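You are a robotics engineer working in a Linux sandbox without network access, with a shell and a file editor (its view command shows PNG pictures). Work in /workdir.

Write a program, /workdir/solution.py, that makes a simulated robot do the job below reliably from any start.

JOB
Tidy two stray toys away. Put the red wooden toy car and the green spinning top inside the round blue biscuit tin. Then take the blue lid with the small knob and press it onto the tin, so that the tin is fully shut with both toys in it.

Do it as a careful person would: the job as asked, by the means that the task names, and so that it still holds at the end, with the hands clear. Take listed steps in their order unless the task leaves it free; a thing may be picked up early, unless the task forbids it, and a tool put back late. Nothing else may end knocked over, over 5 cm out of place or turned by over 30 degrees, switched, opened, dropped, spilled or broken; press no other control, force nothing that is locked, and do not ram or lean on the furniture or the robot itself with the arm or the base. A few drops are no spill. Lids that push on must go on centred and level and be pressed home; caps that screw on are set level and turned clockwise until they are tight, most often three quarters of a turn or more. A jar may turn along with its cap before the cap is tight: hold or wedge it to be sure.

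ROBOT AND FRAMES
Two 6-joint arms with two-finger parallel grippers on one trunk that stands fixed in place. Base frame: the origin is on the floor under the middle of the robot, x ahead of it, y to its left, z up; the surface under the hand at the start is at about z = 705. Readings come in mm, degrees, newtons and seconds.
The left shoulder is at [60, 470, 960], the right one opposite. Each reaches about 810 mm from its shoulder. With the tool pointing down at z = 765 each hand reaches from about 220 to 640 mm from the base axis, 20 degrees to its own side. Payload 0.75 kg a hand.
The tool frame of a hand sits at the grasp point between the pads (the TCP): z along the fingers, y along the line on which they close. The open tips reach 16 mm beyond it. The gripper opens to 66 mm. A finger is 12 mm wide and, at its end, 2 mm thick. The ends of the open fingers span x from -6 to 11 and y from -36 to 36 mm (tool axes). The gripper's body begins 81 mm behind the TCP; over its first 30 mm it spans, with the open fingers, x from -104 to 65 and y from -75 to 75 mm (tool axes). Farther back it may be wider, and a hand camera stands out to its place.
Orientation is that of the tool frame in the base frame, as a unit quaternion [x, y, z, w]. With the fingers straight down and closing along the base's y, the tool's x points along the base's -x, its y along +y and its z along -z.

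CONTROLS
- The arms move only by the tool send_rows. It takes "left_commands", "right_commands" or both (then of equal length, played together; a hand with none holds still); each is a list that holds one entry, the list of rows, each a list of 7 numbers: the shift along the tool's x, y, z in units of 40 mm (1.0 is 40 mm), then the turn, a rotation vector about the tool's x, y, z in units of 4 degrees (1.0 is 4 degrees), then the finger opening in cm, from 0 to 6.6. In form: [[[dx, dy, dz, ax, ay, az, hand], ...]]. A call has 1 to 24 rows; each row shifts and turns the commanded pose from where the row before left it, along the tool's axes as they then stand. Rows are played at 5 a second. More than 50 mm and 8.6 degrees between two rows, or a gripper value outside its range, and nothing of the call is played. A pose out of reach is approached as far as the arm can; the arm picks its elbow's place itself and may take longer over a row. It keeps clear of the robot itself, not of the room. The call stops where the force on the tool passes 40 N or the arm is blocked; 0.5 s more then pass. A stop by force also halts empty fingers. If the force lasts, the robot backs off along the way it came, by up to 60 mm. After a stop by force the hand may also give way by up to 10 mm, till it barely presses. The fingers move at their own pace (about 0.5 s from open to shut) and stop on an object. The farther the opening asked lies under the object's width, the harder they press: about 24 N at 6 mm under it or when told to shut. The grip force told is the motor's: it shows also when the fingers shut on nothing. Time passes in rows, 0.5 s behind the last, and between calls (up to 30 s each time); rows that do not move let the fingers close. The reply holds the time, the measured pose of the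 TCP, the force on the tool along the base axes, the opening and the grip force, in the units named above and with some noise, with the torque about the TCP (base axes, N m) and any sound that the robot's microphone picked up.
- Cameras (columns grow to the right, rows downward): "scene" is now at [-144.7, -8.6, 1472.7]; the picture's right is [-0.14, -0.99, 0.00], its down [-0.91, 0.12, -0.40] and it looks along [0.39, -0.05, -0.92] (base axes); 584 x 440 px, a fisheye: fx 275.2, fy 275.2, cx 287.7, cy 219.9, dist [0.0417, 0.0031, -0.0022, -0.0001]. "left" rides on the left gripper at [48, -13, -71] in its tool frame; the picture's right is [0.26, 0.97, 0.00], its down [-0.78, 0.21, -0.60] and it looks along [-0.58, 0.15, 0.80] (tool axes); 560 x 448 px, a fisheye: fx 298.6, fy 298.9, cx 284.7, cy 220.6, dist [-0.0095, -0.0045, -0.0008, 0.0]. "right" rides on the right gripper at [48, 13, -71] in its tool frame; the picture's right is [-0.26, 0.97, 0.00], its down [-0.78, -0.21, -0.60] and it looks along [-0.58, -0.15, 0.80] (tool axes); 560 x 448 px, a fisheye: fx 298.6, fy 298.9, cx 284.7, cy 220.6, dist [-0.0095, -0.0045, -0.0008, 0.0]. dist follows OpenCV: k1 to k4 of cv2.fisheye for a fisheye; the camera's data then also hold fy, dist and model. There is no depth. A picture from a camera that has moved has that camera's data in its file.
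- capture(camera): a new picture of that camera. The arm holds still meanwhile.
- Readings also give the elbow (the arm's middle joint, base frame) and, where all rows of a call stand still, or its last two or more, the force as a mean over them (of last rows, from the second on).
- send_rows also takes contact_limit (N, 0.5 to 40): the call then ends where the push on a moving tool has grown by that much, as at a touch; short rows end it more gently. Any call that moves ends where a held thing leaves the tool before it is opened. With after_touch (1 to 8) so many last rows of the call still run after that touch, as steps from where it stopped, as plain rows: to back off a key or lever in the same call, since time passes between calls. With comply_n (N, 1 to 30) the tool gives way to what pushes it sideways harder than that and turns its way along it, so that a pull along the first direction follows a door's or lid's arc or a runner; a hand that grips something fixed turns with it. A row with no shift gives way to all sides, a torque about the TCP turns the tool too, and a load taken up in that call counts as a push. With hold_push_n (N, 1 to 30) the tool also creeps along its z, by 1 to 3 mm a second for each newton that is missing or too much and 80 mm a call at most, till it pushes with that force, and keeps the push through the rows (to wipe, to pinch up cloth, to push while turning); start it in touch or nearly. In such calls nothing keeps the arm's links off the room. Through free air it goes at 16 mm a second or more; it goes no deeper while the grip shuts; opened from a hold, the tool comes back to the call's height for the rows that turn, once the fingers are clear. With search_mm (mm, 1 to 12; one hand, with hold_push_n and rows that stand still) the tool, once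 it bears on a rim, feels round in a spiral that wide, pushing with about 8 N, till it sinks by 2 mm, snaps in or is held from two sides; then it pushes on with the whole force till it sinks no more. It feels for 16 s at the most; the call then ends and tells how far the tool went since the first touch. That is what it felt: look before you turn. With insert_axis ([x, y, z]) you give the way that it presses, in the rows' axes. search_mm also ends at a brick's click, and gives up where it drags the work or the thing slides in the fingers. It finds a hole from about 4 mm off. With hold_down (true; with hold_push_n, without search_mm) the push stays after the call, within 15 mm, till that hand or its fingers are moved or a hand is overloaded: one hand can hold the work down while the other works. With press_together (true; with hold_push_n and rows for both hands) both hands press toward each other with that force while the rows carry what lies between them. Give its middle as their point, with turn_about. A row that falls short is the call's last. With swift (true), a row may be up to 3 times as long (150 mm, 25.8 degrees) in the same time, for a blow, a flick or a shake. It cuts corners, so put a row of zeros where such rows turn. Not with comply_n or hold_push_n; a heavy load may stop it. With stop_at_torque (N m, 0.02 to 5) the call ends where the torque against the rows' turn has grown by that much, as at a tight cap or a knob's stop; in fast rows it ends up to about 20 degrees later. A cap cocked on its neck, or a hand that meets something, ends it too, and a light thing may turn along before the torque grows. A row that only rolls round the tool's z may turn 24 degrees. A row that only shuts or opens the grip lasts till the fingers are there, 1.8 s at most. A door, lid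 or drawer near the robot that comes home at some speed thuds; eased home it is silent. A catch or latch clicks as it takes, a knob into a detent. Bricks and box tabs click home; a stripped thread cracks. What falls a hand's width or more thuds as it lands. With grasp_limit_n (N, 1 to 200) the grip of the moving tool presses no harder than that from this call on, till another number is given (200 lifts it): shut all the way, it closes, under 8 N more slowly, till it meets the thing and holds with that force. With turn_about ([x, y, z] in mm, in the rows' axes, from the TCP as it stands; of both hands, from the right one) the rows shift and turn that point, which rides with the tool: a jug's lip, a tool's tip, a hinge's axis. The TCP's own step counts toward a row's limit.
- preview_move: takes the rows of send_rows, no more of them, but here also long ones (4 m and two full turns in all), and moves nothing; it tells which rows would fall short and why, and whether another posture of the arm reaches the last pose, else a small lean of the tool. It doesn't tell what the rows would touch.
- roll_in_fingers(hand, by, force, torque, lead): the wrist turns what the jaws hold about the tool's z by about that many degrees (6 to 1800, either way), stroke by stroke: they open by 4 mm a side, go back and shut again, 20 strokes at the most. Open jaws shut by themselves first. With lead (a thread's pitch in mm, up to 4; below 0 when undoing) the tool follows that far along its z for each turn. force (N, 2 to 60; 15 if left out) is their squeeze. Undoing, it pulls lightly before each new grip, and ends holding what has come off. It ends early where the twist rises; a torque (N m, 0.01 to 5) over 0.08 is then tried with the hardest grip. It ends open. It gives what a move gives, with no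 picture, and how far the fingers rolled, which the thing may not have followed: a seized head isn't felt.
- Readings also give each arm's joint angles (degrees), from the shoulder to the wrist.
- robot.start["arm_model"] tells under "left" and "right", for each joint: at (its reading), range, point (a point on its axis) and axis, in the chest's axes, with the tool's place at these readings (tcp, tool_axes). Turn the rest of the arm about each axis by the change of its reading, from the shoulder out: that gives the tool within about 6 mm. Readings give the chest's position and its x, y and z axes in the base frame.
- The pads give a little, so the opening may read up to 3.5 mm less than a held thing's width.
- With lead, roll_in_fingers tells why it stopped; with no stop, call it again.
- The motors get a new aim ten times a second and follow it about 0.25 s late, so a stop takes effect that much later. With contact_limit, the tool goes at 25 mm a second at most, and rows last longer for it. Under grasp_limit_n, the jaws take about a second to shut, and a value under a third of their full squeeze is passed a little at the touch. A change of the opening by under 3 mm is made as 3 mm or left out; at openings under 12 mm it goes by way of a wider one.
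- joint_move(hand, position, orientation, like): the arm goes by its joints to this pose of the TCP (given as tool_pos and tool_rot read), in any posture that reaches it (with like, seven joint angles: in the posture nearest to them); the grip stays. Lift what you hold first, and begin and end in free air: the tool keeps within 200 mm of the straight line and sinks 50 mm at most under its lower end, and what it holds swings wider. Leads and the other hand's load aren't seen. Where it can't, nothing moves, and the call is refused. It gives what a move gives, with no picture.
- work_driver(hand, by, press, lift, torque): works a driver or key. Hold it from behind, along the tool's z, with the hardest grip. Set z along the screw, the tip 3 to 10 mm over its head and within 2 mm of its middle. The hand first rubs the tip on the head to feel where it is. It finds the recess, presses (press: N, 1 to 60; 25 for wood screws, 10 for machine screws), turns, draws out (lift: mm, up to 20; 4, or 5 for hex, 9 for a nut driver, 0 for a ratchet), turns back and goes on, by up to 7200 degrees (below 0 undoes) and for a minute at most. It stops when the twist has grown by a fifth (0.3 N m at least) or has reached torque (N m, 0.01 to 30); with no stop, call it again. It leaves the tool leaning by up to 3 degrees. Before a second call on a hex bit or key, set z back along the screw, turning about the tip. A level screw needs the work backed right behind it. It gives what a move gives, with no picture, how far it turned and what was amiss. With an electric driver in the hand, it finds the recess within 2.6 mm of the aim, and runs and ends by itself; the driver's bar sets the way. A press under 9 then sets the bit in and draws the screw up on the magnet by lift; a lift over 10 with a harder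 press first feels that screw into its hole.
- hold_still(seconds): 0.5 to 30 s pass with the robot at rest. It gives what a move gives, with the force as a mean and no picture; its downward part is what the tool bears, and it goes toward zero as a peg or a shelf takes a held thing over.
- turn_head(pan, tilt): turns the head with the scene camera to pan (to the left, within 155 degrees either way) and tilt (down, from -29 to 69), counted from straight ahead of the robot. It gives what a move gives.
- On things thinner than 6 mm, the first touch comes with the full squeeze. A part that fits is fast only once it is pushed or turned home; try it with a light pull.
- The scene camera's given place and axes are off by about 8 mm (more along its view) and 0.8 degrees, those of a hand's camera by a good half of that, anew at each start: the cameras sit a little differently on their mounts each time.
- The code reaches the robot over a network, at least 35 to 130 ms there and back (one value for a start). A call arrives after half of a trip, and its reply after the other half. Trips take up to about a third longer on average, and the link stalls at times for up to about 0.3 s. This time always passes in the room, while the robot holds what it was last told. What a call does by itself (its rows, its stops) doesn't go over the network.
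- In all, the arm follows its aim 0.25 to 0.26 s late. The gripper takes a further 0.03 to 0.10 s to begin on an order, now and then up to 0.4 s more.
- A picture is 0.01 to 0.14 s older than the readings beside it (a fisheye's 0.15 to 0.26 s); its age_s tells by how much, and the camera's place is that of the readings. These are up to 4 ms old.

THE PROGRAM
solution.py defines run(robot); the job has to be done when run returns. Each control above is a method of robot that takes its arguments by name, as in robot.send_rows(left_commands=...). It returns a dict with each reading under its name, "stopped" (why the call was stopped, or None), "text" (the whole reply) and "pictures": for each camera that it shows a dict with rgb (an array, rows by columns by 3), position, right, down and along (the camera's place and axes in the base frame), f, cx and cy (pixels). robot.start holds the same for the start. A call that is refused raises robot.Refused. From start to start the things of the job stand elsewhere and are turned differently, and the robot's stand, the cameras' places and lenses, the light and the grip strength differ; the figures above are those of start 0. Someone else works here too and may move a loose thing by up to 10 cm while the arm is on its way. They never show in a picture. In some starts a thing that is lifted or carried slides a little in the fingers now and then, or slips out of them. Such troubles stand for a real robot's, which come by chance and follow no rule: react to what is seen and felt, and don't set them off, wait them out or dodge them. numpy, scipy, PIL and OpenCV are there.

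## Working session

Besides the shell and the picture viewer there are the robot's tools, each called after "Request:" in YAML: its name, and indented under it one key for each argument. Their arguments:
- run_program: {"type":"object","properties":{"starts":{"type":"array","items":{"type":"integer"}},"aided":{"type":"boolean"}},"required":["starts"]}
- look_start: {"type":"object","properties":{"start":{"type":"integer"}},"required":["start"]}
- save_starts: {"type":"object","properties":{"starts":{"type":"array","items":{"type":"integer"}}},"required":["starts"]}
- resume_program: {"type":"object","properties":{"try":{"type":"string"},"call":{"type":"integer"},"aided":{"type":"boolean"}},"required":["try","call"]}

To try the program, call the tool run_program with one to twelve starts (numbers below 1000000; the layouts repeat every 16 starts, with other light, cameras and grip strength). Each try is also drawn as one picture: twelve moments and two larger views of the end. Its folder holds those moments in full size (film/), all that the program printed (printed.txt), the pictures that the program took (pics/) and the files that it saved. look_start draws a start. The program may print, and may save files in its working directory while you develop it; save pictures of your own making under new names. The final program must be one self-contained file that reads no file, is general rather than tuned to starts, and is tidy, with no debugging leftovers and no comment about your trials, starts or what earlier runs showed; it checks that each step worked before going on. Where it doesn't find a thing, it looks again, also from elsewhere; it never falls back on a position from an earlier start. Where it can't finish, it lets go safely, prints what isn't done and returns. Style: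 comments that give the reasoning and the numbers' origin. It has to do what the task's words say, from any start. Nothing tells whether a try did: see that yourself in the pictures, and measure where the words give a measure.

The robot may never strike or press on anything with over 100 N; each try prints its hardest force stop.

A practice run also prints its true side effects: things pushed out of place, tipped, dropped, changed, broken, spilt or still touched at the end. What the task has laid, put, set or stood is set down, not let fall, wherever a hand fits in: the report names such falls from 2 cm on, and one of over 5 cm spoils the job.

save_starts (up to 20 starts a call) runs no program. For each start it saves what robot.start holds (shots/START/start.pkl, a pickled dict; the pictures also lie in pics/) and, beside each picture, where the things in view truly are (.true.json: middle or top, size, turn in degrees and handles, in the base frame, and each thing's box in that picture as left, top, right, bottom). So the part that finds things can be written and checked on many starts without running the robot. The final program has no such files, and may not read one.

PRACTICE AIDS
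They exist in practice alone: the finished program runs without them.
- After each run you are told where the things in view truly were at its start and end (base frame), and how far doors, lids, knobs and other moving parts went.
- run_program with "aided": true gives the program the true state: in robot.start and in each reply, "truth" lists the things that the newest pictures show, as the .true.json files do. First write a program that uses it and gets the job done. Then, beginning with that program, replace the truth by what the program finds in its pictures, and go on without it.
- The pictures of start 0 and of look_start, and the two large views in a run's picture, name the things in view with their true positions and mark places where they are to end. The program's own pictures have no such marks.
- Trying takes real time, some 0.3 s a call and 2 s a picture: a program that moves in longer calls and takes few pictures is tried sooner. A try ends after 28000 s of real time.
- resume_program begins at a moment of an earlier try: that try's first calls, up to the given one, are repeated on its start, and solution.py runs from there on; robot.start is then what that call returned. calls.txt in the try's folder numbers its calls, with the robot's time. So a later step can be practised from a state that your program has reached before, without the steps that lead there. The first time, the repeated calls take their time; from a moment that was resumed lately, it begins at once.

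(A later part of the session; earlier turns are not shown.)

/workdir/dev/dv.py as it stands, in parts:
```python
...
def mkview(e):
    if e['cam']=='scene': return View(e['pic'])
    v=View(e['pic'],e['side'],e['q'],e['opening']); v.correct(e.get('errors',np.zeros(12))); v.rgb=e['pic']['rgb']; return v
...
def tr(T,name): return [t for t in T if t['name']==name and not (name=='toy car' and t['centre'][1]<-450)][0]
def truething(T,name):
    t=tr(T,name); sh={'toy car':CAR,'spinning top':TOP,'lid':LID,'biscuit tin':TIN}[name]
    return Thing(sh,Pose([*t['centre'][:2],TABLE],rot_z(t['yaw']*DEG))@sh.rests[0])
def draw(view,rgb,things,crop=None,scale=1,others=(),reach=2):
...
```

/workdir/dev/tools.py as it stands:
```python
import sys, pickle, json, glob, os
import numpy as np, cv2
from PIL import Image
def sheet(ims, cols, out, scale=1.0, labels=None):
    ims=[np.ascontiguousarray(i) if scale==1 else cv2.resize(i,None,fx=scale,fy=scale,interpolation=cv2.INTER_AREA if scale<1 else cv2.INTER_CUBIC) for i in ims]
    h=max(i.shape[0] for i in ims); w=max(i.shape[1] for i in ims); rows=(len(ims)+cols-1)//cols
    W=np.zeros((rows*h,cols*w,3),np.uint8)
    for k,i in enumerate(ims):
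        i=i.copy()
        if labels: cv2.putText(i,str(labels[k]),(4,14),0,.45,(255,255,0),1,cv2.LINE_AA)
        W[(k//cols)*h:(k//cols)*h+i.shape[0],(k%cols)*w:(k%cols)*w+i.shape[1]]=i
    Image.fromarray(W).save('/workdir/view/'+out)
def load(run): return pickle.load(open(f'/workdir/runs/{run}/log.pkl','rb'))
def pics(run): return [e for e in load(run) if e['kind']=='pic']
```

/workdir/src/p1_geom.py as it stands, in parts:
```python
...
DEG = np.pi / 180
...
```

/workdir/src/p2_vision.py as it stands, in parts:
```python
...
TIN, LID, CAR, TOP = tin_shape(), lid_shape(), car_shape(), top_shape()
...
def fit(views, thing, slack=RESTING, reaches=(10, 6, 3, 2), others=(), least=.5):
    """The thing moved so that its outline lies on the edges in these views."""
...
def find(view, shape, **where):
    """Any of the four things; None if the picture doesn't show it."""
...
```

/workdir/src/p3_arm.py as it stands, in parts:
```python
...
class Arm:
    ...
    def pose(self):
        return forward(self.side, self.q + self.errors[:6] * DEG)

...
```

Request:
run_program:
  starts: [5,4,3,0]
  aided: true

```text
start 5: the program ran to its end; ended at 1720 s after 851 calls; force stops 0; side effects: none; picture: runs/014_start5/film.png
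truly, at the start (base frame, mm): toy car middle [425.0, 210.0, 736.0], turned -6.0 degrees; biscuit tin middle [335.0, -109.0, 747.0], turned -178.0 degrees; spinning top middle [539.0, -31.0, 728.0], turned 1.0 degrees; lid middle [400.0, -350.0, 722.0], turned -90.0 degrees; rear wheels of the red toy car middle [389.0, 214.0, 721.0], turned to -0.0 degrees (shut 0.0, open 360.0); front wheels of the red toy car middle [461.0, 206.0, 721.0], turned to -0.0 degrees (shut 0.0, open 360.0); blue cylinder block middle [608.0, -243.0, 724.0], turned -73.0 degrees; blue stacking ring middle [585.0, -120.0, 714.0], turned -90.0 degrees; green hexagon block middle [608.0, -349.0, 724.0], turned -39.0 degrees; red cube block middle [630.0, -190.0, 721.0], turned -90.0 degrees; yellow triangle block middle [635.0, -293.0, 724.0], turned -56.0 degrees
truly, at the end (base frame, mm): biscuit tin middle [336.0, -109.0, 747.0], turned -178.0 degrees; rear wheels of the blue toy car middle [360.0, -588.0, 721.0], turned to 0.0 degrees (shut 0.0, open 360.0); toy car middle [360.0, -624.0, 736.0], turned -90.0 degrees; front wheels of the blue toy car middle [360.0, -660.0, 721.0], turned to 0.0 degrees (shut 0.0, open 360.0); glockenspiel mallet middle [512.0, -520.0, 713.0], turned -90.0 degrees; lid middle [336.0, -108.0, 794.0], turned -56.0 degrees; green hexagon block middle [608.0, -349.0, 724.0], turned -39.0 degrees; toy glockenspiel middle [600.0, -520.0, 718.0], turned -90.0 degrees; middle birch drawer middle [381.0, -328.0, 591.0], slid to 0.0 (shut 0.0, open 304.0); yellow triangle block middle [635.0, -293.0, 724.0], turned -56.0 degrees; blue cylinder block middle [608.0, -243.0, 724.0], turned -73.0 degrees
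truly, parts that move: rear wheels of the red toy car turns from 0 (shut) to 360 (open) degrees: -0 at the start, -12.9 to 7.7 on the way, -12.9 at the end; front wheels of the red toy car turns from 0 (shut) to 360 (open) degrees: -0 at the start, -0.2 to 9.5 on the way, 9.4 at the end; top grey drawer slides from 0 (shut) to 296 (open) mm: 0 at the start, 0 to 0 on the way, 0 at the end; rear wheels of the blue toy car turns from 0 (shut) to 360 (open) degrees: 0 at the start, 0 to 0 on the way, 0 at the end; front wheels of the blue toy car turns from 0 (shut) to 360 (open) degrees: 0 at the start, 0 to 0 on the way, 0 at the end; middle birch drawer slides from 0 (shut) to 304 (open) mm: 0 at the start, 0 to 0 on the way, 0 at the end; left birch drawer slides from 0 (shut) to 304 (open) mm: 0 at the start, 0 to 0 on the way, 0 at the end; shape sorter lid turns from 0 (shut) to 115 (open) degrees: -0 at the start, -0 to -0 on the way, -0 at the end
Trying again: the green top is not where it was.
Trying again: the green top is not where it was.
Trying again: the green top is not where it was.
Trying again: the green top is not where it was.
Trying again: the green top could not be lowered into the tin.
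Trying again: the green top is not where it was.
Trying again: the green top could not be lowered into the tin.
Trying again: the green top could not be lowered into the tin.
Trying again: the green top could not be lowered into the tin.
Trying again: the green top could not be lowered into the tin.
Trying again: the green top could not be lowered into the tin.
Trying again: the green top could not be lowered into the tin.
Trying again: the green top could not be lowered into the tin.
Trying again: the green top could not be lowered into the tin.
Trying again: the green top could not be lowered into the tin.
Trying again: the fingers missed the green top.
Trying again: the green top is not where it was.
[833] !!  snap
[847] end [1.1 0.6 73.2] [0.2 -0.2] 0.72 True TRUE [0. 1. 47.] tilt 0

start 4: the program ran to its end; ended at 426 s after 214 calls; force stops 0; side effects: none; picture: runs/014_start4/film.png
truly, at the start (base frame, mm): toy car middle [474.0, 109.0, 736.0], turned -56.0 degrees; biscuit tin middle [382.0, -113.0, 747.0], turned 6.0 degrees; spinning top middle [585.0, -30.0, 728.0], turned 92.0 degrees; rear wheels of the red toy car middle [454.0, 139.0, 721.0], turned to -0.0 degrees (shut 0.0, open 360.0); front wheels of the red toy car middle [494.0, 79.0, 721.0], turned to -0.0 degrees (shut 0.0, open 360.0); lid middle [450.0, -350.0, 722.0], turned -90.0 degrees; rear wheels of the blue toy car middle [410.0, -588.0, 721.0], turned to 0.0 degrees (shut 0.0, open 360.0); left birch drawer middle [431.0, 94.0, 591.0], slid to 0.0 (shut 0.0, open 304.0); green hexagon block middle [658.0, -349.0, 724.0], turned -39.0 degrees; blue cylinder block middle [658.0, -243.0, 724.0], turned -73.0 degrees
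truly, at the end (base frame, mm): toy car middle [351.0, -124.0, 740.0], turned -72.0 degrees; biscuit tin middle [382.0, -113.0, 747.0], turned 6.0 degrees; spinning top middle [593.0, -21.0, 727.0], turned 110.0 degrees; lid middle [450.0, -350.0, 722.0], turned -90.0 degrees; rear wheels of the blue toy car middle [410.0, -588.0, 721.0], turned to 0.0 degrees (shut 0.0, open 360.0); toy car middle [410.0, -624.0, 736.0], turned -90.0 degrees; front wheels of the blue toy car middle [410.0, -660.0, 721.0], turned to 0.0 degrees (shut 0.0, open 360.0); front wheels of the red toy car middle [363.0, -158.0, 725.0], turned to -419.8 degrees (shut 0.0, open 360.0); glockenspiel mallet middle [562.0, -520.0, 713.0], turned -90.0 degrees; middle birch drawer middle [431.0, -328.0, 591.0], slid to 0.0 (shut 0.0, open 304.0); rear wheels of the red toy car middle [340.0, -89.0, 725.0], turned to -430.9 degrees (shut 0.0, open 360.0); toy glockenspiel middle [650.0, -520.0, 718.0], turned -90.0 degrees
truly, parts that move: rear wheels of the red toy car turns from 0 (shut) to 360 (open) degrees: -0 at the start, -430.9 to -0 on the way, -430.9 at the end; front wheels of the red toy car turns from 0 (shut) to 360 (open) degrees: -0 at the start, -421.9 to -0 on the way, -419.8 at the end; rear wheels of the blue toy car turns from 0 (shut) to 360 (open) degrees: 0 at the start, 0 to 0 on the way, 0 at the end; left birch drawer slides from 0 (shut) to 304 (open) mm: 0 at the start, 0 to 0 on the way, 0 at the end; front wheels of the blue toy car turns from 0 (shut) to 360 (open) degrees: 0 at the start, 0 to 0 on the way, 0 at the end; middle birch drawer slides from 0 (shut) to 304 (open) mm: 0 at the start, 0 to 0 on the way, 0 at the end; shape sorter lid turns from 0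 (shut) to 115 (open) degrees: -0 at the start, -0 to -0 on the way, -0 at the end; top grey drawer slides from 0 (shut) to 296 (open) mm: 0 at the start, 0 to 0 on the way, 0 at the end
Trying again: the red car is not where it was.
Trying again: the green top could not be lowered into the tin.
Trying again: the green top could not be lowered into the tin.
Not done: the green top is not in the tin, the tin is not shut (no hand can take the green top to the tin).

start 3: the program ran to its end; ended at 292 s after 181 calls; force stops 0; side effects: none; picture: runs/014_start3/film.png
truly, at the start (base frame, mm): toy car middle [455.0, 175.0, 736.0], turned -8.0 degrees; biscuit tin middle [330.0, -130.0, 747.0], turned -90.0 degrees; spinning top middle [520.0, -12.0, 728.0], turned 119.0 degrees; rear wheels of the red toy car middle [419.0, 180.0, 721.0], turned to 0.0 degrees (shut 0.0, open 360.0); front wheels of the red toy car middle [491.0, 170.0, 721.0], turned to 0.0 degrees (shut 0.0, open 360.0); lid middle [400.0, -350.0, 722.0], turned -90.0 degrees
truly, at the end (base frame, mm): biscuit tin middle [330.0, -130.0, 747.0], turned -90.0 degrees; rear wheels of the blue toy car middle [360.0, -588.0, 721.0], turned to 0.0 degrees (shut 0.0, open 360.0); toy car middle [360.0, -624.0, 736.0], turned -90.0 degrees; front wheels of the blue toy car middle [360.0, -660.0, 721.0], turned to 0.0 degrees (shut 0.0, open 360.0); lid middle [330.0, -130.0, 793.0], turned -60.0 degrees; glockenspiel mallet middle [512.0, -520.0, 713.0], turned -90.0 degrees; toy glockenspiel middle [600.0, -520.0, 718.0], turned -90.0 degrees; green hexagon block middle [608.0, -349.0, 724.0], turned -39.0 degrees; middle birch drawer middle [381.0, -328.0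, 591.0], slid to 0.0 (shut 0.0, open 304.0); yellow triangle block middle [635.0, -293.0, 724.0], turned -56.0 degrees; blue cylinder block middle [608.0, -243.0, 724.0], turned -73.0 degrees
truly, parts that move: rear wheels of the red toy car turns from 0 (shut) to 360 (open) degrees: 0 at the start, -137.2 to 0 on the way, -137.2 at the end; front wheels of the red toy car turns from 0 (shut) to 360 (open) degrees: 0 at the start, -12.6 to 125.3 on the way, 125.3 at the end; top grey drawer slides from 0 (shut) to 296 (open) mm: 0 at the start, 0 to 0 on the way, 0 at the end; rear wheels of the blue toy car turns from 0 (shut) to 360 (open) degrees: 0 at the start, 0 to 0 on the way, 0 at the end; front wheels of the blue toy car turns from 0 (shut) to 360 (open) degrees: 0 at the start, 0 to 0 on the way, 0 at the end; middle birch drawer slides from 0 (shut) to 304 (open) mm: 0 at the start, 0 to 0 on the way, 0 at the end; shape sorter lid turns from 0 (shut) to 115 (open) degrees: -0 at the start, -0 to -0 on the way, -0 at the end; left birch drawer slides from 0 (shut) to 304 (open) mm: 0 at the start, 0 to 0 on the way, 0 at the end
[48] !! stopped in row 5 (left hand): the held thing left the tool; the commanded pose is now the measured one
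Trying again: stopped in row 5 (left hand): the held thing left the tool; the commanded pose is now the measur
[170] !!  snap
[177] end [0. -0.1 71.7] [0.4 -0.6] 0.75 True TRUE [0. 0. 46.] tilt 0

start 0: the program ran to its end; ended at 905 s after 461 calls; force stops 0; side effects: none; picture: runs/014_start0/film.png
truly, at the start (base frame, mm): toy car middle [428.0, 160.0, 736.0], turned -3.0 degrees; biscuit tin middle [297.0, -135.0, 747.0], turned 88.0 degrees; spinning top middle [469.0, -43.0, 728.0], turned -75.0 degrees; lid middle [400.0, -350.0, 722.0], turned -90.0 degrees; rear wheels of the red toy car middle [392.0, 162.0, 721.0], turned to -0.0 degrees (shut 0.0, open 360.0); front wheels of the red toy car middle [464.0, 158.0, 721.0], turned to -0.0 degrees (shut 0.0, open 360.0); green hexagon block middle [608.0, -349.0, 724.0], turned -39.0 degrees; yellow triangle block middle [635.0, -293.0, 724.0], turned -56.0 degrees; blue cylinder block middle [608.0, -243.0, 724.0], turned -73.0 degrees; glockenspiel mallet middle [512.0, -520.0, 713.0], turned -90.0 degrees; toy glockenspiel middle [600.0, -520.0, 718.0], turned -90.0 degrees; blue stacking ring middle [585.0, -120.0, 714.0], turned -90.0 degrees; red cube block middle [630.0, -190.0, 721.0], turned -90.0 degrees; rear wheels of the blue toy car middle [360.0, -588.0, 721.0], turned to 0.0 degrees (shut 0.0, open 360.0); shape sorter lid middle [763.0, -265.0, 794.0], turned to -0.0 degrees (shut 0.0, open 115.0); toy car middle [360.0, -624.0, 736.0], turned -90.0 degrees
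truly, at the end (base frame, mm): biscuit tin middle [297.0, -135.0, 747.0], turned 88.0 degrees; rear wheels of the blue toy car middle [360.0, -588.0, 721.0], turned to 0.0 degrees (shut 0.0, open 360.0); toy car middle [360.0, -624.0, 736.0], turned -90.0 degrees; lid middle [298.0, -135.0, 794.0], turned -56.0 degrees; front wheels of the blue toy car middle [360.0, -660.0, 721.0], turned to 0.0 degrees (shut 0.0, open 360.0); glockenspiel mallet middle [512.0, -520.0, 713.0], turned -90.0 degrees; toy glockenspiel middle [600.0, -520.0, 718.0], turned -90.0 degrees; green hexagon block middle [608.0, -349.0, 724.0], turned -39.0 degrees; middle birch drawer middle [381.0, -328.0, 591.0], slid to 0.0 (shut 0.0, open 304.0); yellow triangle block middle [635.0, -293.0, 724.0], turned -56.0 degrees; blue cylinder block middle [608.0, -243.0, 724.0], turned -73.0 degrees
truly, parts that move: rear wheels of the red toy car turns from 0 (shut) to 360 (open) degrees: -0 at the start, -26.8 to 0.5 on the way, -24.4 at the end; front wheels of the red toy car turns from 0 (shut) to 360 (open) degrees: -0 at the start, -7.2 to 2.9 on the way, 2.9 at the end; rear wheels of the blue toy car turns from 0 (shut) to 360 (open) degrees: 0 at the start, 0 to 0 on the way, 0 at the end; shape sorter lid turns from 0 (shut) to 115 (open) degrees: -0 at the start, -0 to -0 on the way, -0 at the end; front wheels of the blue toy car turns from 0 (shut) to 360 (open) degrees: 0 at the start, 0 to 0 on the way, 0 at the end; middle birch drawer slides from 0 (shut) to 304 (open) mm: 0 at the start, 0 to 0 on the way, 0 at the end; top grey drawer slides from 0 (shut) to 296 (open) mm: 0 at the start, 0 to 0 on the way, 0 at the end; left birch drawer slides from 0 (shut) to 304 (open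) mm: 0 at the start, 0 to 0 on the way, 0 at the end
Trying again: the green top could not be lowered into the tin.
Trying again: the green top could not be lowered into the tin.
Trying again: the green top could not be lowered into the tin.
Trying again: the green top could not be lowered into the tin.
Trying again: the green top is not where it was.
Trying again: the green top could not be lowered into the tin.
[444] !!  snap
[457] end [0.3 -0.5 73.3] [-0. -0.3] 0.76 True TRUE [1. 0. 47.] tilt 0
```

```bash
cd /workdir; cut -c1-170 runs/014_start0/dbg.txt | head -70; echo ======; cut -c1-170 runs/014_start4/dbg.txt | sed -n 8,70p
```

```text
[6] scene the tin (([290.4, -147.4, 744.]), (0.68)) err [-6.6 -12.4]
[6] scene the lid (([395.8, -366.2, 708.8]), (1.0)) err [-4.2 -16.2]
[6] scene the red car (([429.7, 149.2, 726.1]), (0.88)) err [ 1.7 -10.8]
[6] scene the green top (([469. , -55.6, 712.]), (0.82)) err [ 0. -12.6]
[30] calibration [0.96, 0.99, 0.99]
[30] survey 17 err [1.8 1.4] err [1.7 0.6]
[34] locate the tin [298.8 -133.6 746.9] (([299.2, -133.8, 746.]), (0.99)) err [2.2 1.2]
[38] locate the red car [429.7 149.2 726.1] (([427.2, 163.5, 738.1]), (0.96)) err [-0.8 3.5]
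[41] last look 1 (([-1.7, -0.1, -0.5]), 0, (0.91))
[45] gripped left 37.6 [1.7 -0.3 0.9] lean 12 bend 86
[49] held [-0.2 0.3 1.5] [0.3 0.2 -0.4] 0.84 37.6
[49] place 13 (20, ([-34. , -0.7, 10.4]), 'bend', 33)
[53] watch [0.2 0.9 -0.2] 0.91 err [2.5 2.]
[54] held [-1.8 -0.4 0.1] [0. 0.6 0.6] 0.91 37.6
[56] watch [0.1 1.1 -0.3] 0.75 err [2.5 2.2]
[57] held [0.2 0.2 0.] [-0.1 0.4 0.2] 0.73 37.6
[60] down [1.3 -2. 1.] [ 4.9 -11.1 5.]
[69] locate the tin [299.2 -133.8 746.] (([300.5, -132.7, 746.1]), (0.96)) err [3.5 2.3]
[69] in tin the red car [-26.3 -1.6 25.] (([-28.9, -4.4, 37.7]), (0.98))
[71] locate the green top [469. -55.6 712.] (([471.1, -41.9, 724.5]), (0.83)) err [2.1 1.1]
[74] last look 3 (([-0.7, 0.2, -2.2]), 1, (0.78))
[79] gripped right 47.8 [1.8 0.6 -0.6] lean 9 bend 40
[83] held [1.5 -2.8 5.2] [-5.2 -0.4 -3.2] 0.53 46.5
[83] place 8 (10, ([38.3, 0.3, 27.7]), 'bend', 95)
[87] watch [-2.8 9.3 2.] 0.55 err [0.7 11.6]
[93] locate the tin [300.5 -132.7 746.1] (([298.7, -133.3, 746.6]), (0.78)) err [1.7 1.7]
[93] in tin the red car [-26.1 -6.2 25.] (([-28. , -9.1, 36.2]), (0.88))
[95] place 8 (10, ([38.3, 0.3, 27.2]), 'bend', 95)
[99] watch [1.4 2.2 -1.3] 0.52 err [2.8 4.2]
[100] held [-2.1 0.4 2.8] [-0.2 4.9 -4.1] 0.73 45.2
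[100] slid 10
[102] watch [-3.3 8.4 1.5] 0.54 err [-1.3 10.3]
[109] locate the tin [298.7 -133.3 746.6] (([299. , -133.7, 747.3]), (0.74)) err [2. 1.3]
[109] in tin the red car [-26.2 -6.1 25.] (([-27.6, -9.5, 34.1]), (0.87))
[111] place 9 (20, ([45.9, 15.3, 37.1]), 'bend', 96)
[114] watch [-2.1 14.4 2.4] 0.57 err [-0.1 15.7]
[119] locate the tin [299. -133.7 747.3] (([298.6, -133.3, 746.7]), (0.77)) err [1.6 1.7]
[119] in tin the red car [-26.3 -6. 25.] (([-27.9, -8.5, 35.3]), (0.89))
Trying again: the green top could not be lowered into the tin.
[134] locate the tin [298.6 -133.3 746.7] (([298.9, -134. , 745.8]), (0.95)) err [1.9 1.]
[134] in tin the red car [-26.2 -1.4 25.] (([-28.8, -4.2, 37.6]), (0.97))
[136] locate the green top [473.2 -43.1 733.7] (([474.4, -45. , 724.2]), (0.85)) err [1.4 1.]
[139] last look 2 (([0.1, 0.5, 1.4]), 1, (0.9))
[143] gripped right 47.8 [-1.2 -1.1 -0.8] lean 12 bend 41
[147] held [-1.5 -2. 0.1] [-5.7 0.2 0.4] 0.85 48.0
[147] place 4 (10, ([36.2, 12.5, 28.]), 'bend', 94)
[150] watch [0.6 6.6 0.9] 0.51 err [2.4 7.7]
[151] held [-0.1 0.1 1.8] [-0.1 0.6 -0.1] 0.7 47.1
[153] watch [-1. 11.5 3.2] 0.53 err [0.9 12.6]
[159] locate the tin [298.9 -134. 745.8] (([298.8, -134.4, 746.9]), (0.77)) err [1.8 0.6]
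[159] in tin the red car [-26.2 -6.3 25.] (([-28.2, -6.7, 34.7]), (0.87))
[161] place 4 (5, ([38.3, 0. , 26.7]), 'bend', 91)
[164] watch [-2.2 14.6 2.9] 0.54 err [-0.3 15.2]
[169] locate the tin [298.8 -134.4 746.9] (([298.6, -133.2, 746.7]), (0.76)) err [1.6 1.8]
[169] in tin the red car [-26. -6.2 25.] (([-27.3, -8.8, 32.9]), (0.87))
[171] place 4 (5, ([38.3, -0. , 26.9]), 'bend', 91)
[174] watch [-2.2 10.4 2.] 0.52 err [-0.4 12.3]
[179] locate the tin [298.6 -133.2 746.7] (([299.1, -133.8, 746.7]), (0.76)) err [2.1 1.2]
[179] in tin the red car [-26.1 -6.1 25.] (([-27.5, -9.4, 34.1]), (0.88))
Trying again: the green top could not be lowered into the tin.
[194] locate the tin [299.1 -133.8 746.7] (([299.2, -133.9, 745.9]), (0.94)) err [2.2 1.1]
[194] in tin the red car [-26.4 -1.8 25.] (([-29. , -4.3, 38.2]), (0.98))
[196] locate the green top [471.6 -47.6 726.9] (([470.1, -45.9, 724.3]), (0.87)) err [2.1 2.1]
[199] last look 4 (([-0.2, -1.1, 0.7]), 1, (0.81))
[207] gripped right 47.7 [-0.6 -0.2 -0.1] lean 36 bend 56
[211] held [0.2 -2. 4.7] [7.8 2.6 -2.] 0.79 46.8
[211] place 7 (5, ([38.3, 0.3, 27.8]), 'bend', 91)
[214] watch [-3.1 11. 2.4] 0.58 err [-0.7 12.]
[219] locate the tin [299.2 -133.9 745.9] (([298.7, -133.3, 746.5]), (0.75)) err [1.7 1.7]
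[219] in tin the red car [-26.2 -6.2 25.] (([-27.9, -8.8, 34.9]), (0.89))
======
[38] locate the red car [484.2 103.9 729.7] (([475.1, 113.7, 738.6]), (0.96)) err [1.1 4.7]
[42] last look 1 (([-66.5, 95.9, 0.4]), 1, (0.95))
Trying again: the red car is not where it was.
[51] locate the tin [382.9 -109.6 746.7] (([383.4, -109.7, 746.7]), (1.0)) err [1.4 3.3]
[55] locate the red car [408.9 209.8 739.] (([408.4, 211.6, 740.]), (0.97)) err [-0.6 4.6]
[59] last look 1 (([-0. , 1.1, -0.8]), 0, (0.94))
[63] gripped left 37.2 [-0.4 0.1 -0.8] lean 12 bend 100
[67] held [-0.9 0.3 1.2] [0.5 1.8 1.2] 0.74 37.2
[67] place 20 (25, ([-35.1, -9. , 14.1]), 'bend', 32)
[70] watch [0.4 0.9 0.] 0.94 err [1.9 3.7]
[71] held [-0.9 -0.1 0.6] [-0.5 1.2 0.2] 0.7 37.2
[73] watch [0.2 0.8 0.3] 0.84 err [1.7 3.5]
[74] held [1.9 0.5 -0.2] [0.6 -2.4 -1.] 0.7 37.2
[77] down [-0.3 -2.3 2.7] [-17.2 24.8 5.8]
[86] locate the tin [383.4 -109.7 746.7] (([383.5, -108.7, 746.9]), (1.0)) err [1.5 4.3]
[86] in tin the red car [-27.2 -8. 25.] (([-30.2, -10.4, 36.8]), (0.92))
[91] locate the green top [340. 0. 705.] None
[95] locate the green top [520. 0. 705.] (([583.4, -23.3, 724.9]), (0.81)) err [-1.6 6.7]
[98] last look 31 (([-0.4, -0.4, 0.6]), 1, (0.85))
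[102] gripped right 43.8 [-0.2 -0.1 1.4] lean 43 bend 38
[106] held [2.8 4.3 -0.] [-1.3 4.6 8.5] 0.86 43.8
[106] place 3 (0, ([41.9, -2.2, 39.4]), 'bend', 65)
[110] watch [ 9.9 -16.6 1.] 0.76 err [11.1 -11.2]
[115] locate the tin [383.5 -108.7 746.9] (([383.9, -109.5, 746.4]), (0.82)) err [1.9 3.5]
[115] in tin the red car [-28.8 -12.9 25.] (([-29.1, -15.8, 38.1]), (0.88))
[117] place 3 (0, ([34.9, 22.9, 39.9]), 'bend', 61)
[121] watch [ 9.7 -15. 0.5] 0.72 err [11.2 -10.2]
[126] locate the tin [383.9 -109.5 746.4] (([384. , -109.2, 746.3]), (0.81)) err [2. 3.8]
[126] in tin the red car [-29. -12.9 25.] (([-29.2, -15.8, 38.1]), (0.86))
[128] place 3 (0, ([34.9, 22.9, 40.]), 'bend', 61)
[132] watch [10. -15. 1.2] 0.77 err [11.5 -10.]
[137] locate the tin [384. -109.2 746.3] (([384. , -109. , 746.4]), (0.8)) err [2. 4.]
[137] in tin the red car [-29. -13.1 25.] (([-29.3, -15.7, 38.7]), (0.86))
Trying again: the green top could not be lowered into the tin.
[152] locate the tin [384. -109. 746.4] (([382.7, -109.7, 746.8]), (1.0)) err [0.7 3.3]
[152] in tin the red car [-27.4 -8.3 25.] (([-29.3, -10.3, 36.5]), (0.85))
[154] locate the green top [585.9 -19.4 726.] (([585.9, -19.4, 724.6]), (0.85)) err [-1.1 6.6]
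[157] last look 45 (([-2.5, -1.1, -1.2]), 4, (0.84))
[161] gripped right 43.8 [0.7 0.3 2.7] lean 36 bend 34
[165] held [1.3 3.1 -0.] [-0.7 3.9 7.6] 0.93 43.8
[165] place 1 (0, ([25.4, 31.4, 33.2]), 'bend', 60)
[168] watch [11.3 -15.9 0.] 0.76 err [11.7 -11.7]
[173] locate the tin [382.7 -109.7 746.8] (([383.9, -109.2, 746.3]), (0.8)) err [1.9 3.8]
[173] in tin the red car [-28.9 -12.9 25.] (([-29. , -15.9, 37.9]), (0.85))
[175] place 1 (0, ([30.7, 17. , 33.7]), 'bend', 63)
[179] watch [10.2 -15.6 0.4] 0.77 err [11.9 -10.7]
[185] locate the tin [383.9 -109.2 746.3] (([383.8, -109.8, 746.2]), (0.79)) err [1.8 3.2]
[185] in tin the red car [-29. -12.8 25.] (([-29.3, -15.4, 38.5]), (0.86))
[187] place 1 (0, ([25.4, 31.4, 33.9]), 'bend', 59)
[190] watch [10. -15.7 0.1] 0.74 err [11.6 -11.4]
[195] locate the tin [383.8 -109.8 746.2] (([384.2, -109.6, 746.8]), (0.79)) err [2.2 3.4]
[195] in tin the red car [-29. -12.9 25.] (([-29.2, -15.8, 38.1]), (0.87))
Trying again: the green top could not be lowered into the tin.
[210] locate the tin [384.2 -109.6 746.8] (([383. , -110. , 746.5]), (1.0)) err [1. 3.]
[210] in tin the red car [-27.6 -8. 25.] (([-28.3, -9.6, 37.]), (0.77))
[212] locate the green top [584.6 -17.2 723.4] (([591.4, -14.2, 723.8]), (0.84)) err [-1.6 6.8]
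Not done: the green top is not in the tin, the tin is not shut (no hand can take the green top to the tin).
```

```bash
cd /workdir/dev; cat > t_watch.py <<'E'
from dv import *
ims=[];L=[]
for run,calls in (('014_start0',(53,87,102)),('014_start4',(70,110,121))):
    P=pics(run); T=[t for e in P for t in (e['truth'] or [])]
    tin=truething(T,'biscuit tin')
    for e in P:
        if e['call'] in calls:
            v=mkview(e); ims.append(draw(v,v.rgb,[tin])); L.append(f"{run} {e['call']} {e['cam']}"); print(e['q']/DEG, e['errors'])
sheet(ims,3,'a.png',labels=L)
E
python t_watch.py
```

```text
[ -11.1  -16.2  124.6   25.1   80.2 -112. ] [-0.6 -0.1  0.4  1.7 -1.   1.5 -2.8 -0.9 11.4 -0.3 -0.2 -0.1]
[ -21.5  -10.8  127.    41.2   85.3 -124.5] [-0.2  0.2  0.3 -0.7  0.2  0.2  1.4  1.2 -0.4 -0.3  0.1 -0.1]
[ -21.6  -10.5  126.4   41.    85.4 -124.5] [-0.2  0.2  0.3 -0.7  0.2  0.2  1.4  1.2 -0.4 -0.3  0.1 -0.1]
[-16.  -20.9 129.4  34.8  77.  -99.7] [ 2.1  0.1  0.5 -3.4 -2.9 -0.8 -2.2  4.7 -5.5  0.4 -0.5 -0.1]
[ -24.2  -15.3  131.4   46.7   80.2 -116.7] [ 1.   0.4 -0.5 -3.7  0.9 -2.3  3.1 -0.7  0.  -0.2  0.2 -0.1]
[ -23.8  -15.1  131.1   46.1   80.  -116.1] [ 1.   0.4 -0.5 -3.7  0.9 -2.3  3.1 -0.7  0.  -0.2  0.2 -0.1]
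```

View /workdir/view/a.png

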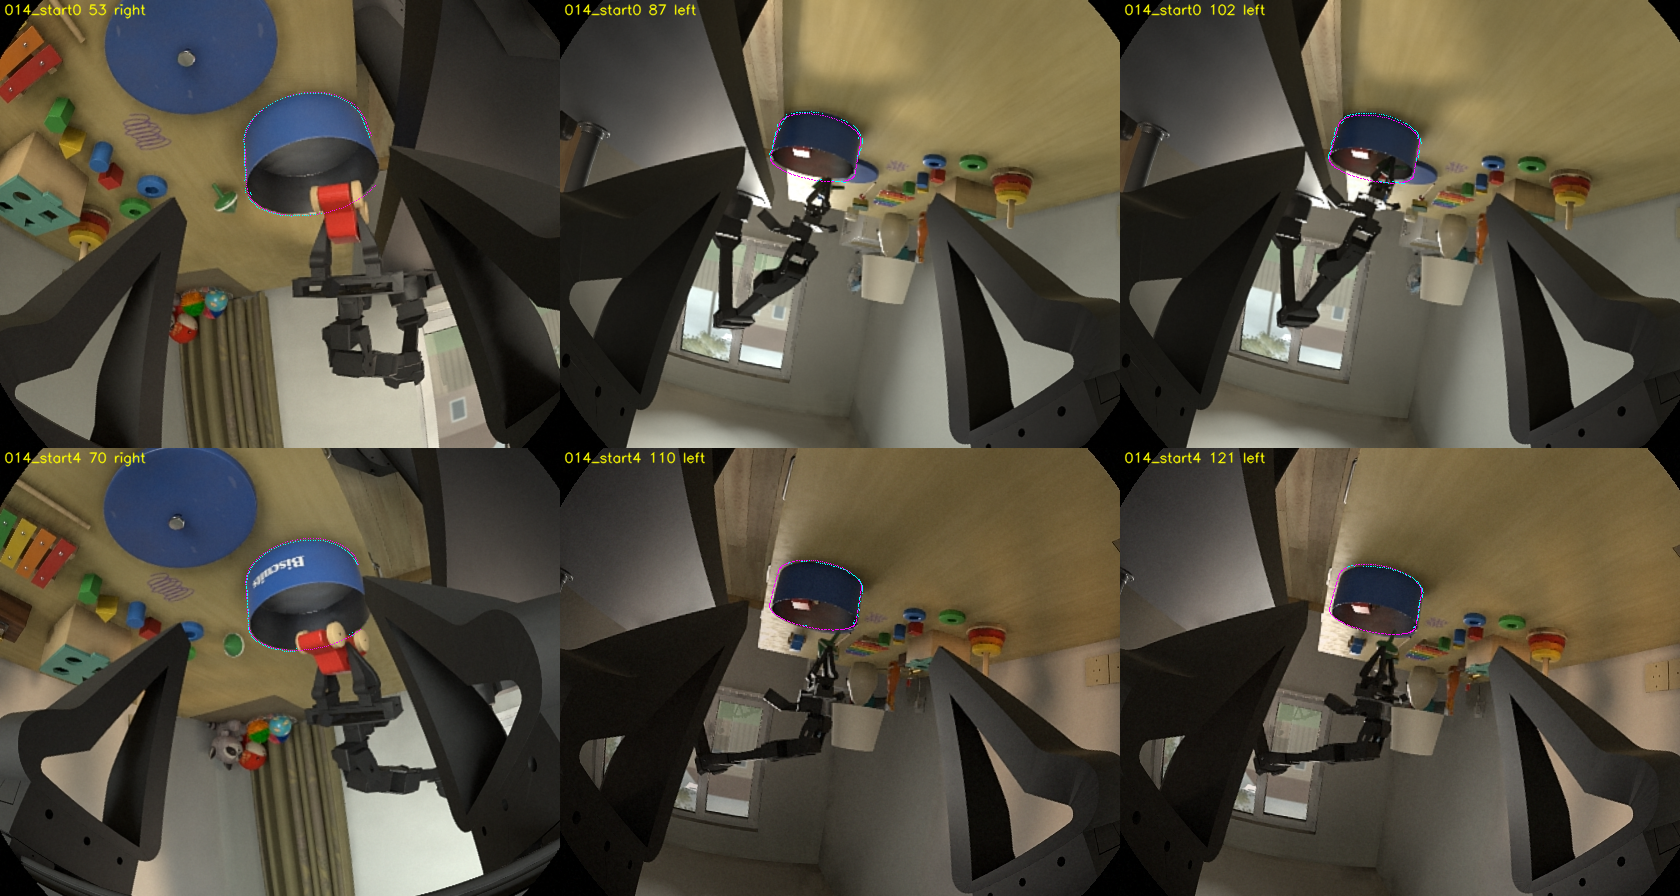

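```bash
cd /workdir; grep -n "last look\|top \[\|gripped\|missed" runs/014_start5/dbg.txt | cut -c1-150 | head -50; grep -n "last look" runs/014_start0/dbg.txt
```

```text
9:[41] last look 1 (([0.1, 0.9, 1.7]), 0, (0.91))
10:[45] gripped left 37.4 [1.6 -1.3 -0.3] lean 12 bend 94
20:[73] locate the green top [340. 0. 705.] None
21:[77] locate the green top [520. 0. 705.] (([539.7, -40.1, 725.]), (0.92)) err [0.7 -9.1]
22:[80] last look 5 None
26:[88] locate the green top [539.7 -40.1 725.] (([539.6, -39.8, 725.5]), (0.91)) err [0.6 -8.8]
27:[91] last look 9 None
31:[99] locate the green top [539.6 -39.8 725.5] (([539.3, -40.1, 725.8]), (0.89)) err [0.3 -9.1]
32:[102] last look 9 None
36:[110] locate the green top [539.3 -40.1 725.8] (([539.7, -39.7, 725.8]), (0.9)) err [0.7 -8.7]
37:[113] last look 10 None
41:[121] locate the green top [539.7 -39.7 725.8] (([539.4, -40.1, 725.5]), (0.9)) err [0.4 -9.1]
42:[124] last look 13 (([-0.2, -0.3, 0.1]), 1, (0.76))
43:[128] gripped right 48.1 [1.3 0.9 -0.5] lean 23 bend 38
60:[178] locate the green top [539.8 -38.8 724.7] (([540.8, -39.2, 725.1]), (0.92)) err [0.8 -9.2]
61:[181] last look 13 None
65:[189] locate the green top [540.8 -39.2 725.1] (([541.1, -39.8, 725.6]), (0.89)) err [1.1 -9.8]
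66:[192] last look 14 (([-1.7, 1.3, 1.1]), 1, (0.76))
67:[201] gripped right 48.1 [1.2 2.2 0.3] lean 21 bend 40
84:[256] locate the green top [544.8 -35.7 724.] (([543.4, -36.3, 725.2]), (0.92)) err [0.4 -9.3]
85:[259] last look 14 (([-3.3, 1.5, 1.9]), 1, (0.77))
86:[263] gripped right 48.6 [1. 1.2 0.9] lean 33 bend 41
103:[313] locate the green top [541.7 -32.6 730.] (([546.2, -37.2, 725.]), (0.92)) err [0.2 -9.2]
104:[316] last look 11 (([-0.8, -0.3, 1.6]), 0, (0.81))
105:[321] gripped right 48.1 [-0.4 0.5 0.1] lean 24 bend 34
122:[372] locate the green top [543.6 -38.3 725.5] (([543.8, -38.7, 724.9]), (0.92)) err [0.8 -9.7]
123:[375] last look 15 (([-0.2, 0.5, 2.]), 1, (0.79))
124:[379] gripped right 48.3 [-0.1 0.3 -0.6] lean 24 bend 34
141:[430] locate the green top [543.7 -36.8 726.8] (([543.4, -37.5, 724.9]), (0.91)) err [0.4 -9.5]
142:[433] last look 15 (([-0.6, -0.4, 1.]), 0, (0.76))
143:[438] gripped right 48.4 [0.8 0.8 1.1] lean 21 bend 36
160:[488] locate the green top [542.3 -36.9 726.] (([543.6, -36.6, 725.2]), (0.91)) err [0.6 -9.6]
161:[491] last look 17 (([-1.7, 0.6, 1.3]), 1, (0.81))
162:[499] gripped right 43.2 [-0.1 0.6 4.3] lean 25 bend 44
179:[555] locate the green top [542.7 -35.7 729.1] (([542.1, -37.3, 724.9]), (0.87)) err [0.1 -9.3]
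180:[558] last look 15 (([-0.5, -0.2, 0.3]), 1, (0.81))
181:[562] gripped right 48.6 [0.9 0.6 0.6] lean 28 bend 34
198:[612] locate the green top [542.9 -36.2 723.2] None
199:[619] locate the green top [571.5 -29.4 714.6] (([546.7, -32.5, 724.1]), (0.81)) err [-1.3 -10.5]
200:[622] last look 13 (([0.5, 1.2, 2.2]), 0, (0.89))
201:[626] gripped right 48.4 [0.4 0.5 0.6] lean 22 bend 34
218:[681] locate the green top [549.2 -33. 727.3] (([549.2, -33.6, 724.9]), (0.86)) err [0.2 -9.6]
219:[684] last look 18 (([-0.2, -0.9, 1.4]), 2, (0.79))
220:[688] gripped right 48.6 [-0.4 1.3 -0.3] lean 28 bend 36
237:[737] locate the green top [549.6 -33.8 724.7] (([549.8, -34.2, 724.7]), (0.86)) err [-0.2 -9.2]
238:[740] last look 20 (([-0.8, -2.3, 0.4]), 2, (0.8))
239:[746] gripped right 36.1 [1.1 0.2 0.6] lean 43 bend 43
240:Trying again: the fingers missed the green top.
243:[754] locate the green top [548.9 -36.7 725.3] (([556. , -24.7, 724.9]), (0.88)) err [0. -9.7]
244:[759] last look 6 None
9:[41] last look 1 (([-1.7, -0.1, -0.5]), 0, (0.91))
21:[74] last look 3 (([-0.7, 0.2, -2.2]), 1, (0.78))
43:[139] last look 2 (([0.1, 0.5, 1.4]), 1, (0.9))
64:[199] last look 4 (([-0.2, -1.1, 0.7]), 1, (0.81))
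83:[259] last look 6 (([-0.7, 0.1, -0.3]), 1, (0.93))
102:[316] last look 4 None
107:[327] last look 5 (([0.7, 1.2, 0.8]), 0, (0.8))
126:[388] last look 4 (([-2.2, -0.4, 0.3]), 1, (0.79))
141:[418] last look 0 (([0.1, 0.7, 0.7]), 2, (1.0))
```

```bash
cd /workdir/dev; cat > t_last.py <<'E'
from dv import *
import re
ims=[];L=[]
for run,calls in (('014_start5',(80,91,124,181,375,759)),('014_start0',(74,316,388))):
    P=pics(run)
    for e in P:
        if e['call'] in calls:
            v=mkview(e); t=tr(e['truth'],'spinning top'); th=truething(e['truth'],'spinning top')
            if run.endswith('5'): th.pose.p+=(.5,-9,0)
            f=fit([v],th); g=find(v,TOP,near=th.p)
            ims.append(draw(v,v.rgb,[f],(f.middle,110),2)); L.append(f"{run[4:]} {e['call']} {f.score:.2f} {g and round(g.score,2)}")
sheet(ims,3,'a.png',labels=L)
E
python t_last.py
```

```text
(no output)
```

View /workdir/view/a.png

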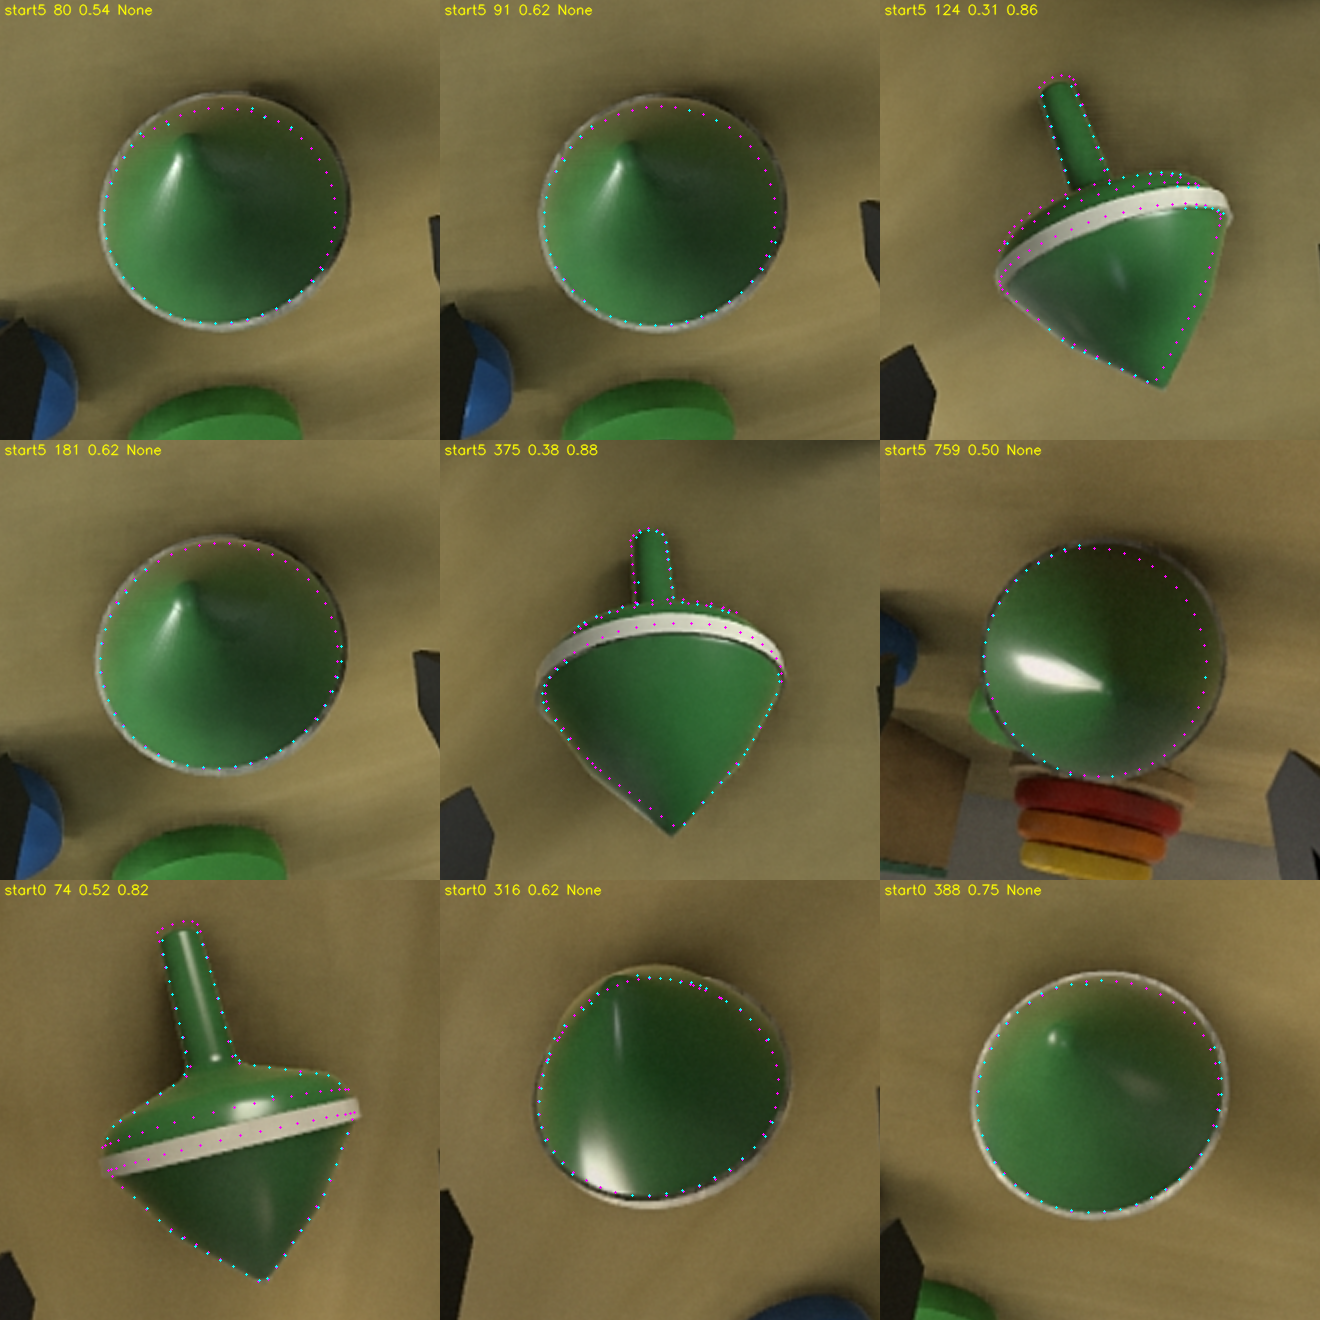

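```bash
cd /workdir; for r in 014_start5 014_start0 014_start3; do grep -A30 "locate the lid" runs/$r/dbg.txt | cut -c1-150; echo; done
```

```text
[803] locate the lid [395.3 -357.5 711.5] (([395.3, -357.2, 711.5]), (1.0)) err [-4.7 -7.2]
[806] last look 0 (([0.2, 1.4, 0.4]), 1, (0.98))
[811] gripped right 19.9 [1.9 0.5 1.] lean 1 bend 107
[815] held [1.2 0.7 1.5] [0.2 -0.7 0.] 0.65 19.9
[821] held [-0.9 -1.1 -1.] [-0.1 -0.2 -0.] 0.77 19.9
[821] watch [-0.6 0.4 3.1] 0.95 err [-1.1 -5.7]
[824] held [-0.1 0.2 0.1] [0. 0.2 -0.] 0.76 19.9
[824] watch [-0.4 0.4 2.5] 0.94 err [-1. -5.9]
[824] offset [1.2 -1.3 95.6] kin [0.7 -0.8 98.3] TRUE [2. -2. 72.] tilt 1
[829] hover [-0.1 -1.3 83.8] TRUE [1. -2. 60.] tilt 1
[832] held [0.6 2. -0.1] [-1. -0.3 -0.2] 0.62 19.9
[832] low [-0.1 3.2 73.] [0.3 1.3] [-6.5 -8. 5.9] TRUE [1. 0. 47.] tilt 1
[833] !!  snap
[833] press [-0.2 3.4 72.8] [5. 5.4 -1.4] True
[834] press [-0.1 3.7 72.9] [2.9 2.8 0.2] True
[835] press [1.2 5.3 72.] [7.9 8.6 0.6] True
[836] press [1.1 5.3 71.6] [7.1 8. 5.1] True
[837] press [1.2 5.3 71.6] [3.8 4. 6.8] True
[838] press [1.3 5.5 71.5] [5.3 6.5 12.5] True
[839] press [1.5 5.7 71.5] [4.3 4.3 14.9] True
[840] press [1.6 5.8 71.4] [3.6 2.6 16.1] True
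[841] press [1.8 6. 71.4] [3. 1.4 18.5] True
[842] press [1.9 6. 71.5] [0.4 0.1 21.2] True
[847] end [1.1 0.6 73.2] [0.2 -0.2] 0.72 True TRUE [0. 1. 47.] tilt 0

[415] locate the lid [401.7 -349.4 711.5] (([401.3, -349.4, 711.7]), (1.0)) err [1.3 0.6]
[418] last look 0 (([0.1, 0.7, 0.7]), 2, (1.0))
[422] gripped right 18.6 [-0.1 1.9 0.9] lean 0 bend 106
[426] held [0.5 2.4 2.5] [-0.4 0. 0.] 0.72 18.6
[431] held [-1.6 -0.3 -0.6] [-0.2 -0.8 -0.] 0.83 18.7
[431] watch [-0.9 0.3 2.3] 0.81 err [1.2 1.6]
[435] held [-0.3 0. 0.2] [0.1 -0.1 0.] 0.75 18.7
[435] watch [-0.5 0.2 1.5] 0.78 err [1.5 1.4]
[435] offset [1.8 0.3 95.9] kin [1.1 0.6 97.9] TRUE [3. -1. 71.] tilt 1
[440] hover [-1.6 -0.1 85.6] TRUE [0. -1. 61.] tilt 1
[443] held [0.2 1. -0.4] [-0.7 0.1 0.] 0.66 18.7
[443] low [-1.4 2.3 73.7] [0.5 1.6] [-5.5 -8. 5.9] TRUE [1. 1. 47.] tilt 1
[444] !!  snap
[444] press [-1. 3.2 74.] [-2.5 -2.2 -4.4] True
[445] press [-0.9 3.3 74.2] [-3. -2.6 -1.7] True
[446] press [-0.4 4. 74.3] [-2.3 -2.6 1.8] True
[447] press [1. 5.6 74.] [0.5 0.7 4.1] True
[448] press [1.8 6.4 74.2] [-0.9 -2.1 5.1] True
[449] press [2.2 6.9 73.8] [-2.1 -3.5 6.6] True
[450] press [2.3 6.9 73.8] [-2.8 -2.6 12.4] True
[451] press [2.4 7. 73.8] [-2. -3. 15.] True
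[452] press [2.5 7. 73.6] [-3.1 -4.1 18.9] True
[453] press [2.7 7.2 73.5] [-2.7 -1.2 22.8] True
[457] end [0.3 -0.5 73.3] [-0. -0.3] 0.76 True TRUE [1. 0. 47.] tilt 0

[133] locate the lid [396.2 -350.5 711.5] (([396.9, -350.5, 711.3]), (1.0)) err [-3.1 -0.5]
[136] last look 0 (([0.7, 1. , -0.1]), 3, (1.0))
[140] gripped right 18.9 [-0.3 -0.1 -0.8] lean 1 bend 106
[144] held [0.3 0.5 0.9] [-0.1 0.3 0.] 0.77 18.9
[150] held [-1.3 0.4 -1.2] [-0.7 -0.9 -0.] 0.8 18.9
[150] watch [-0.4 0.9 1.7] 0.98 err [-3.6 0.8]
[153] held [-0.1 -0.3 0.1] [0.1 -0.1 -0.] 0.76 18.9
[153] watch [-0.4 0.8 0.4] 0.96 err [-3.5 0.5]
[153] offset [-1.3 -1.3 98.] kin [-1.5 -0.7 98.7] TRUE [0. -2. 73.] tilt 1
[158] hover [0.5 1.6 88.] TRUE [2. 0. 63.] tilt 2
[161] held [0.7 -0.1 -0.2] [-0.1 0.7 -0.] 0.67 18.9
[161] low [-0. 1.9 73.2] [1. 0.2] [0.1 0.8 6.9] TRUE [1. 0. 48.] tilt 1
[162] press [-1.5 -0.3 73.2] [-3.7 -2.8 -3.6] False
[163] press [-1.3 -0.2 73.3] [-3. -2.8 -1.] False
[164] press [-1. 0.3 73.4] [-3.2 -3.6 1.] False
[165] press [-0.2 1.2 73.6] [-3.6 -3.3 2.5] False
[166] press [1.2 2.6 73.5] [-0.7 -0.7 3.2] False
[167] press [2. 3.4 73.2] [0.4 0.6 4.9] False
[168] press [2.6 4. 72.6] [3.4 4.1 6.7] False
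[169] press [2.8 4.1 72.3] [2.2 2.6 7.8] False
[170] !!  snap
[170] press [2.7 4.5 71.4] [0.8 1.3 11.8] True
[171] press [2.8 4.5 71.3] [0.5 0.8 14.7] True
[172] press [2.9 4.6 71.2] [2.6 2.4 18.9] True
[173] press [3. 4.7 71.2] [0.4 0.3 22.2] True
[177] end [0. -0.1 71.7] [0.4 -0.6] 0.75 True TRUE [0. 0. 46.] tilt 0
```

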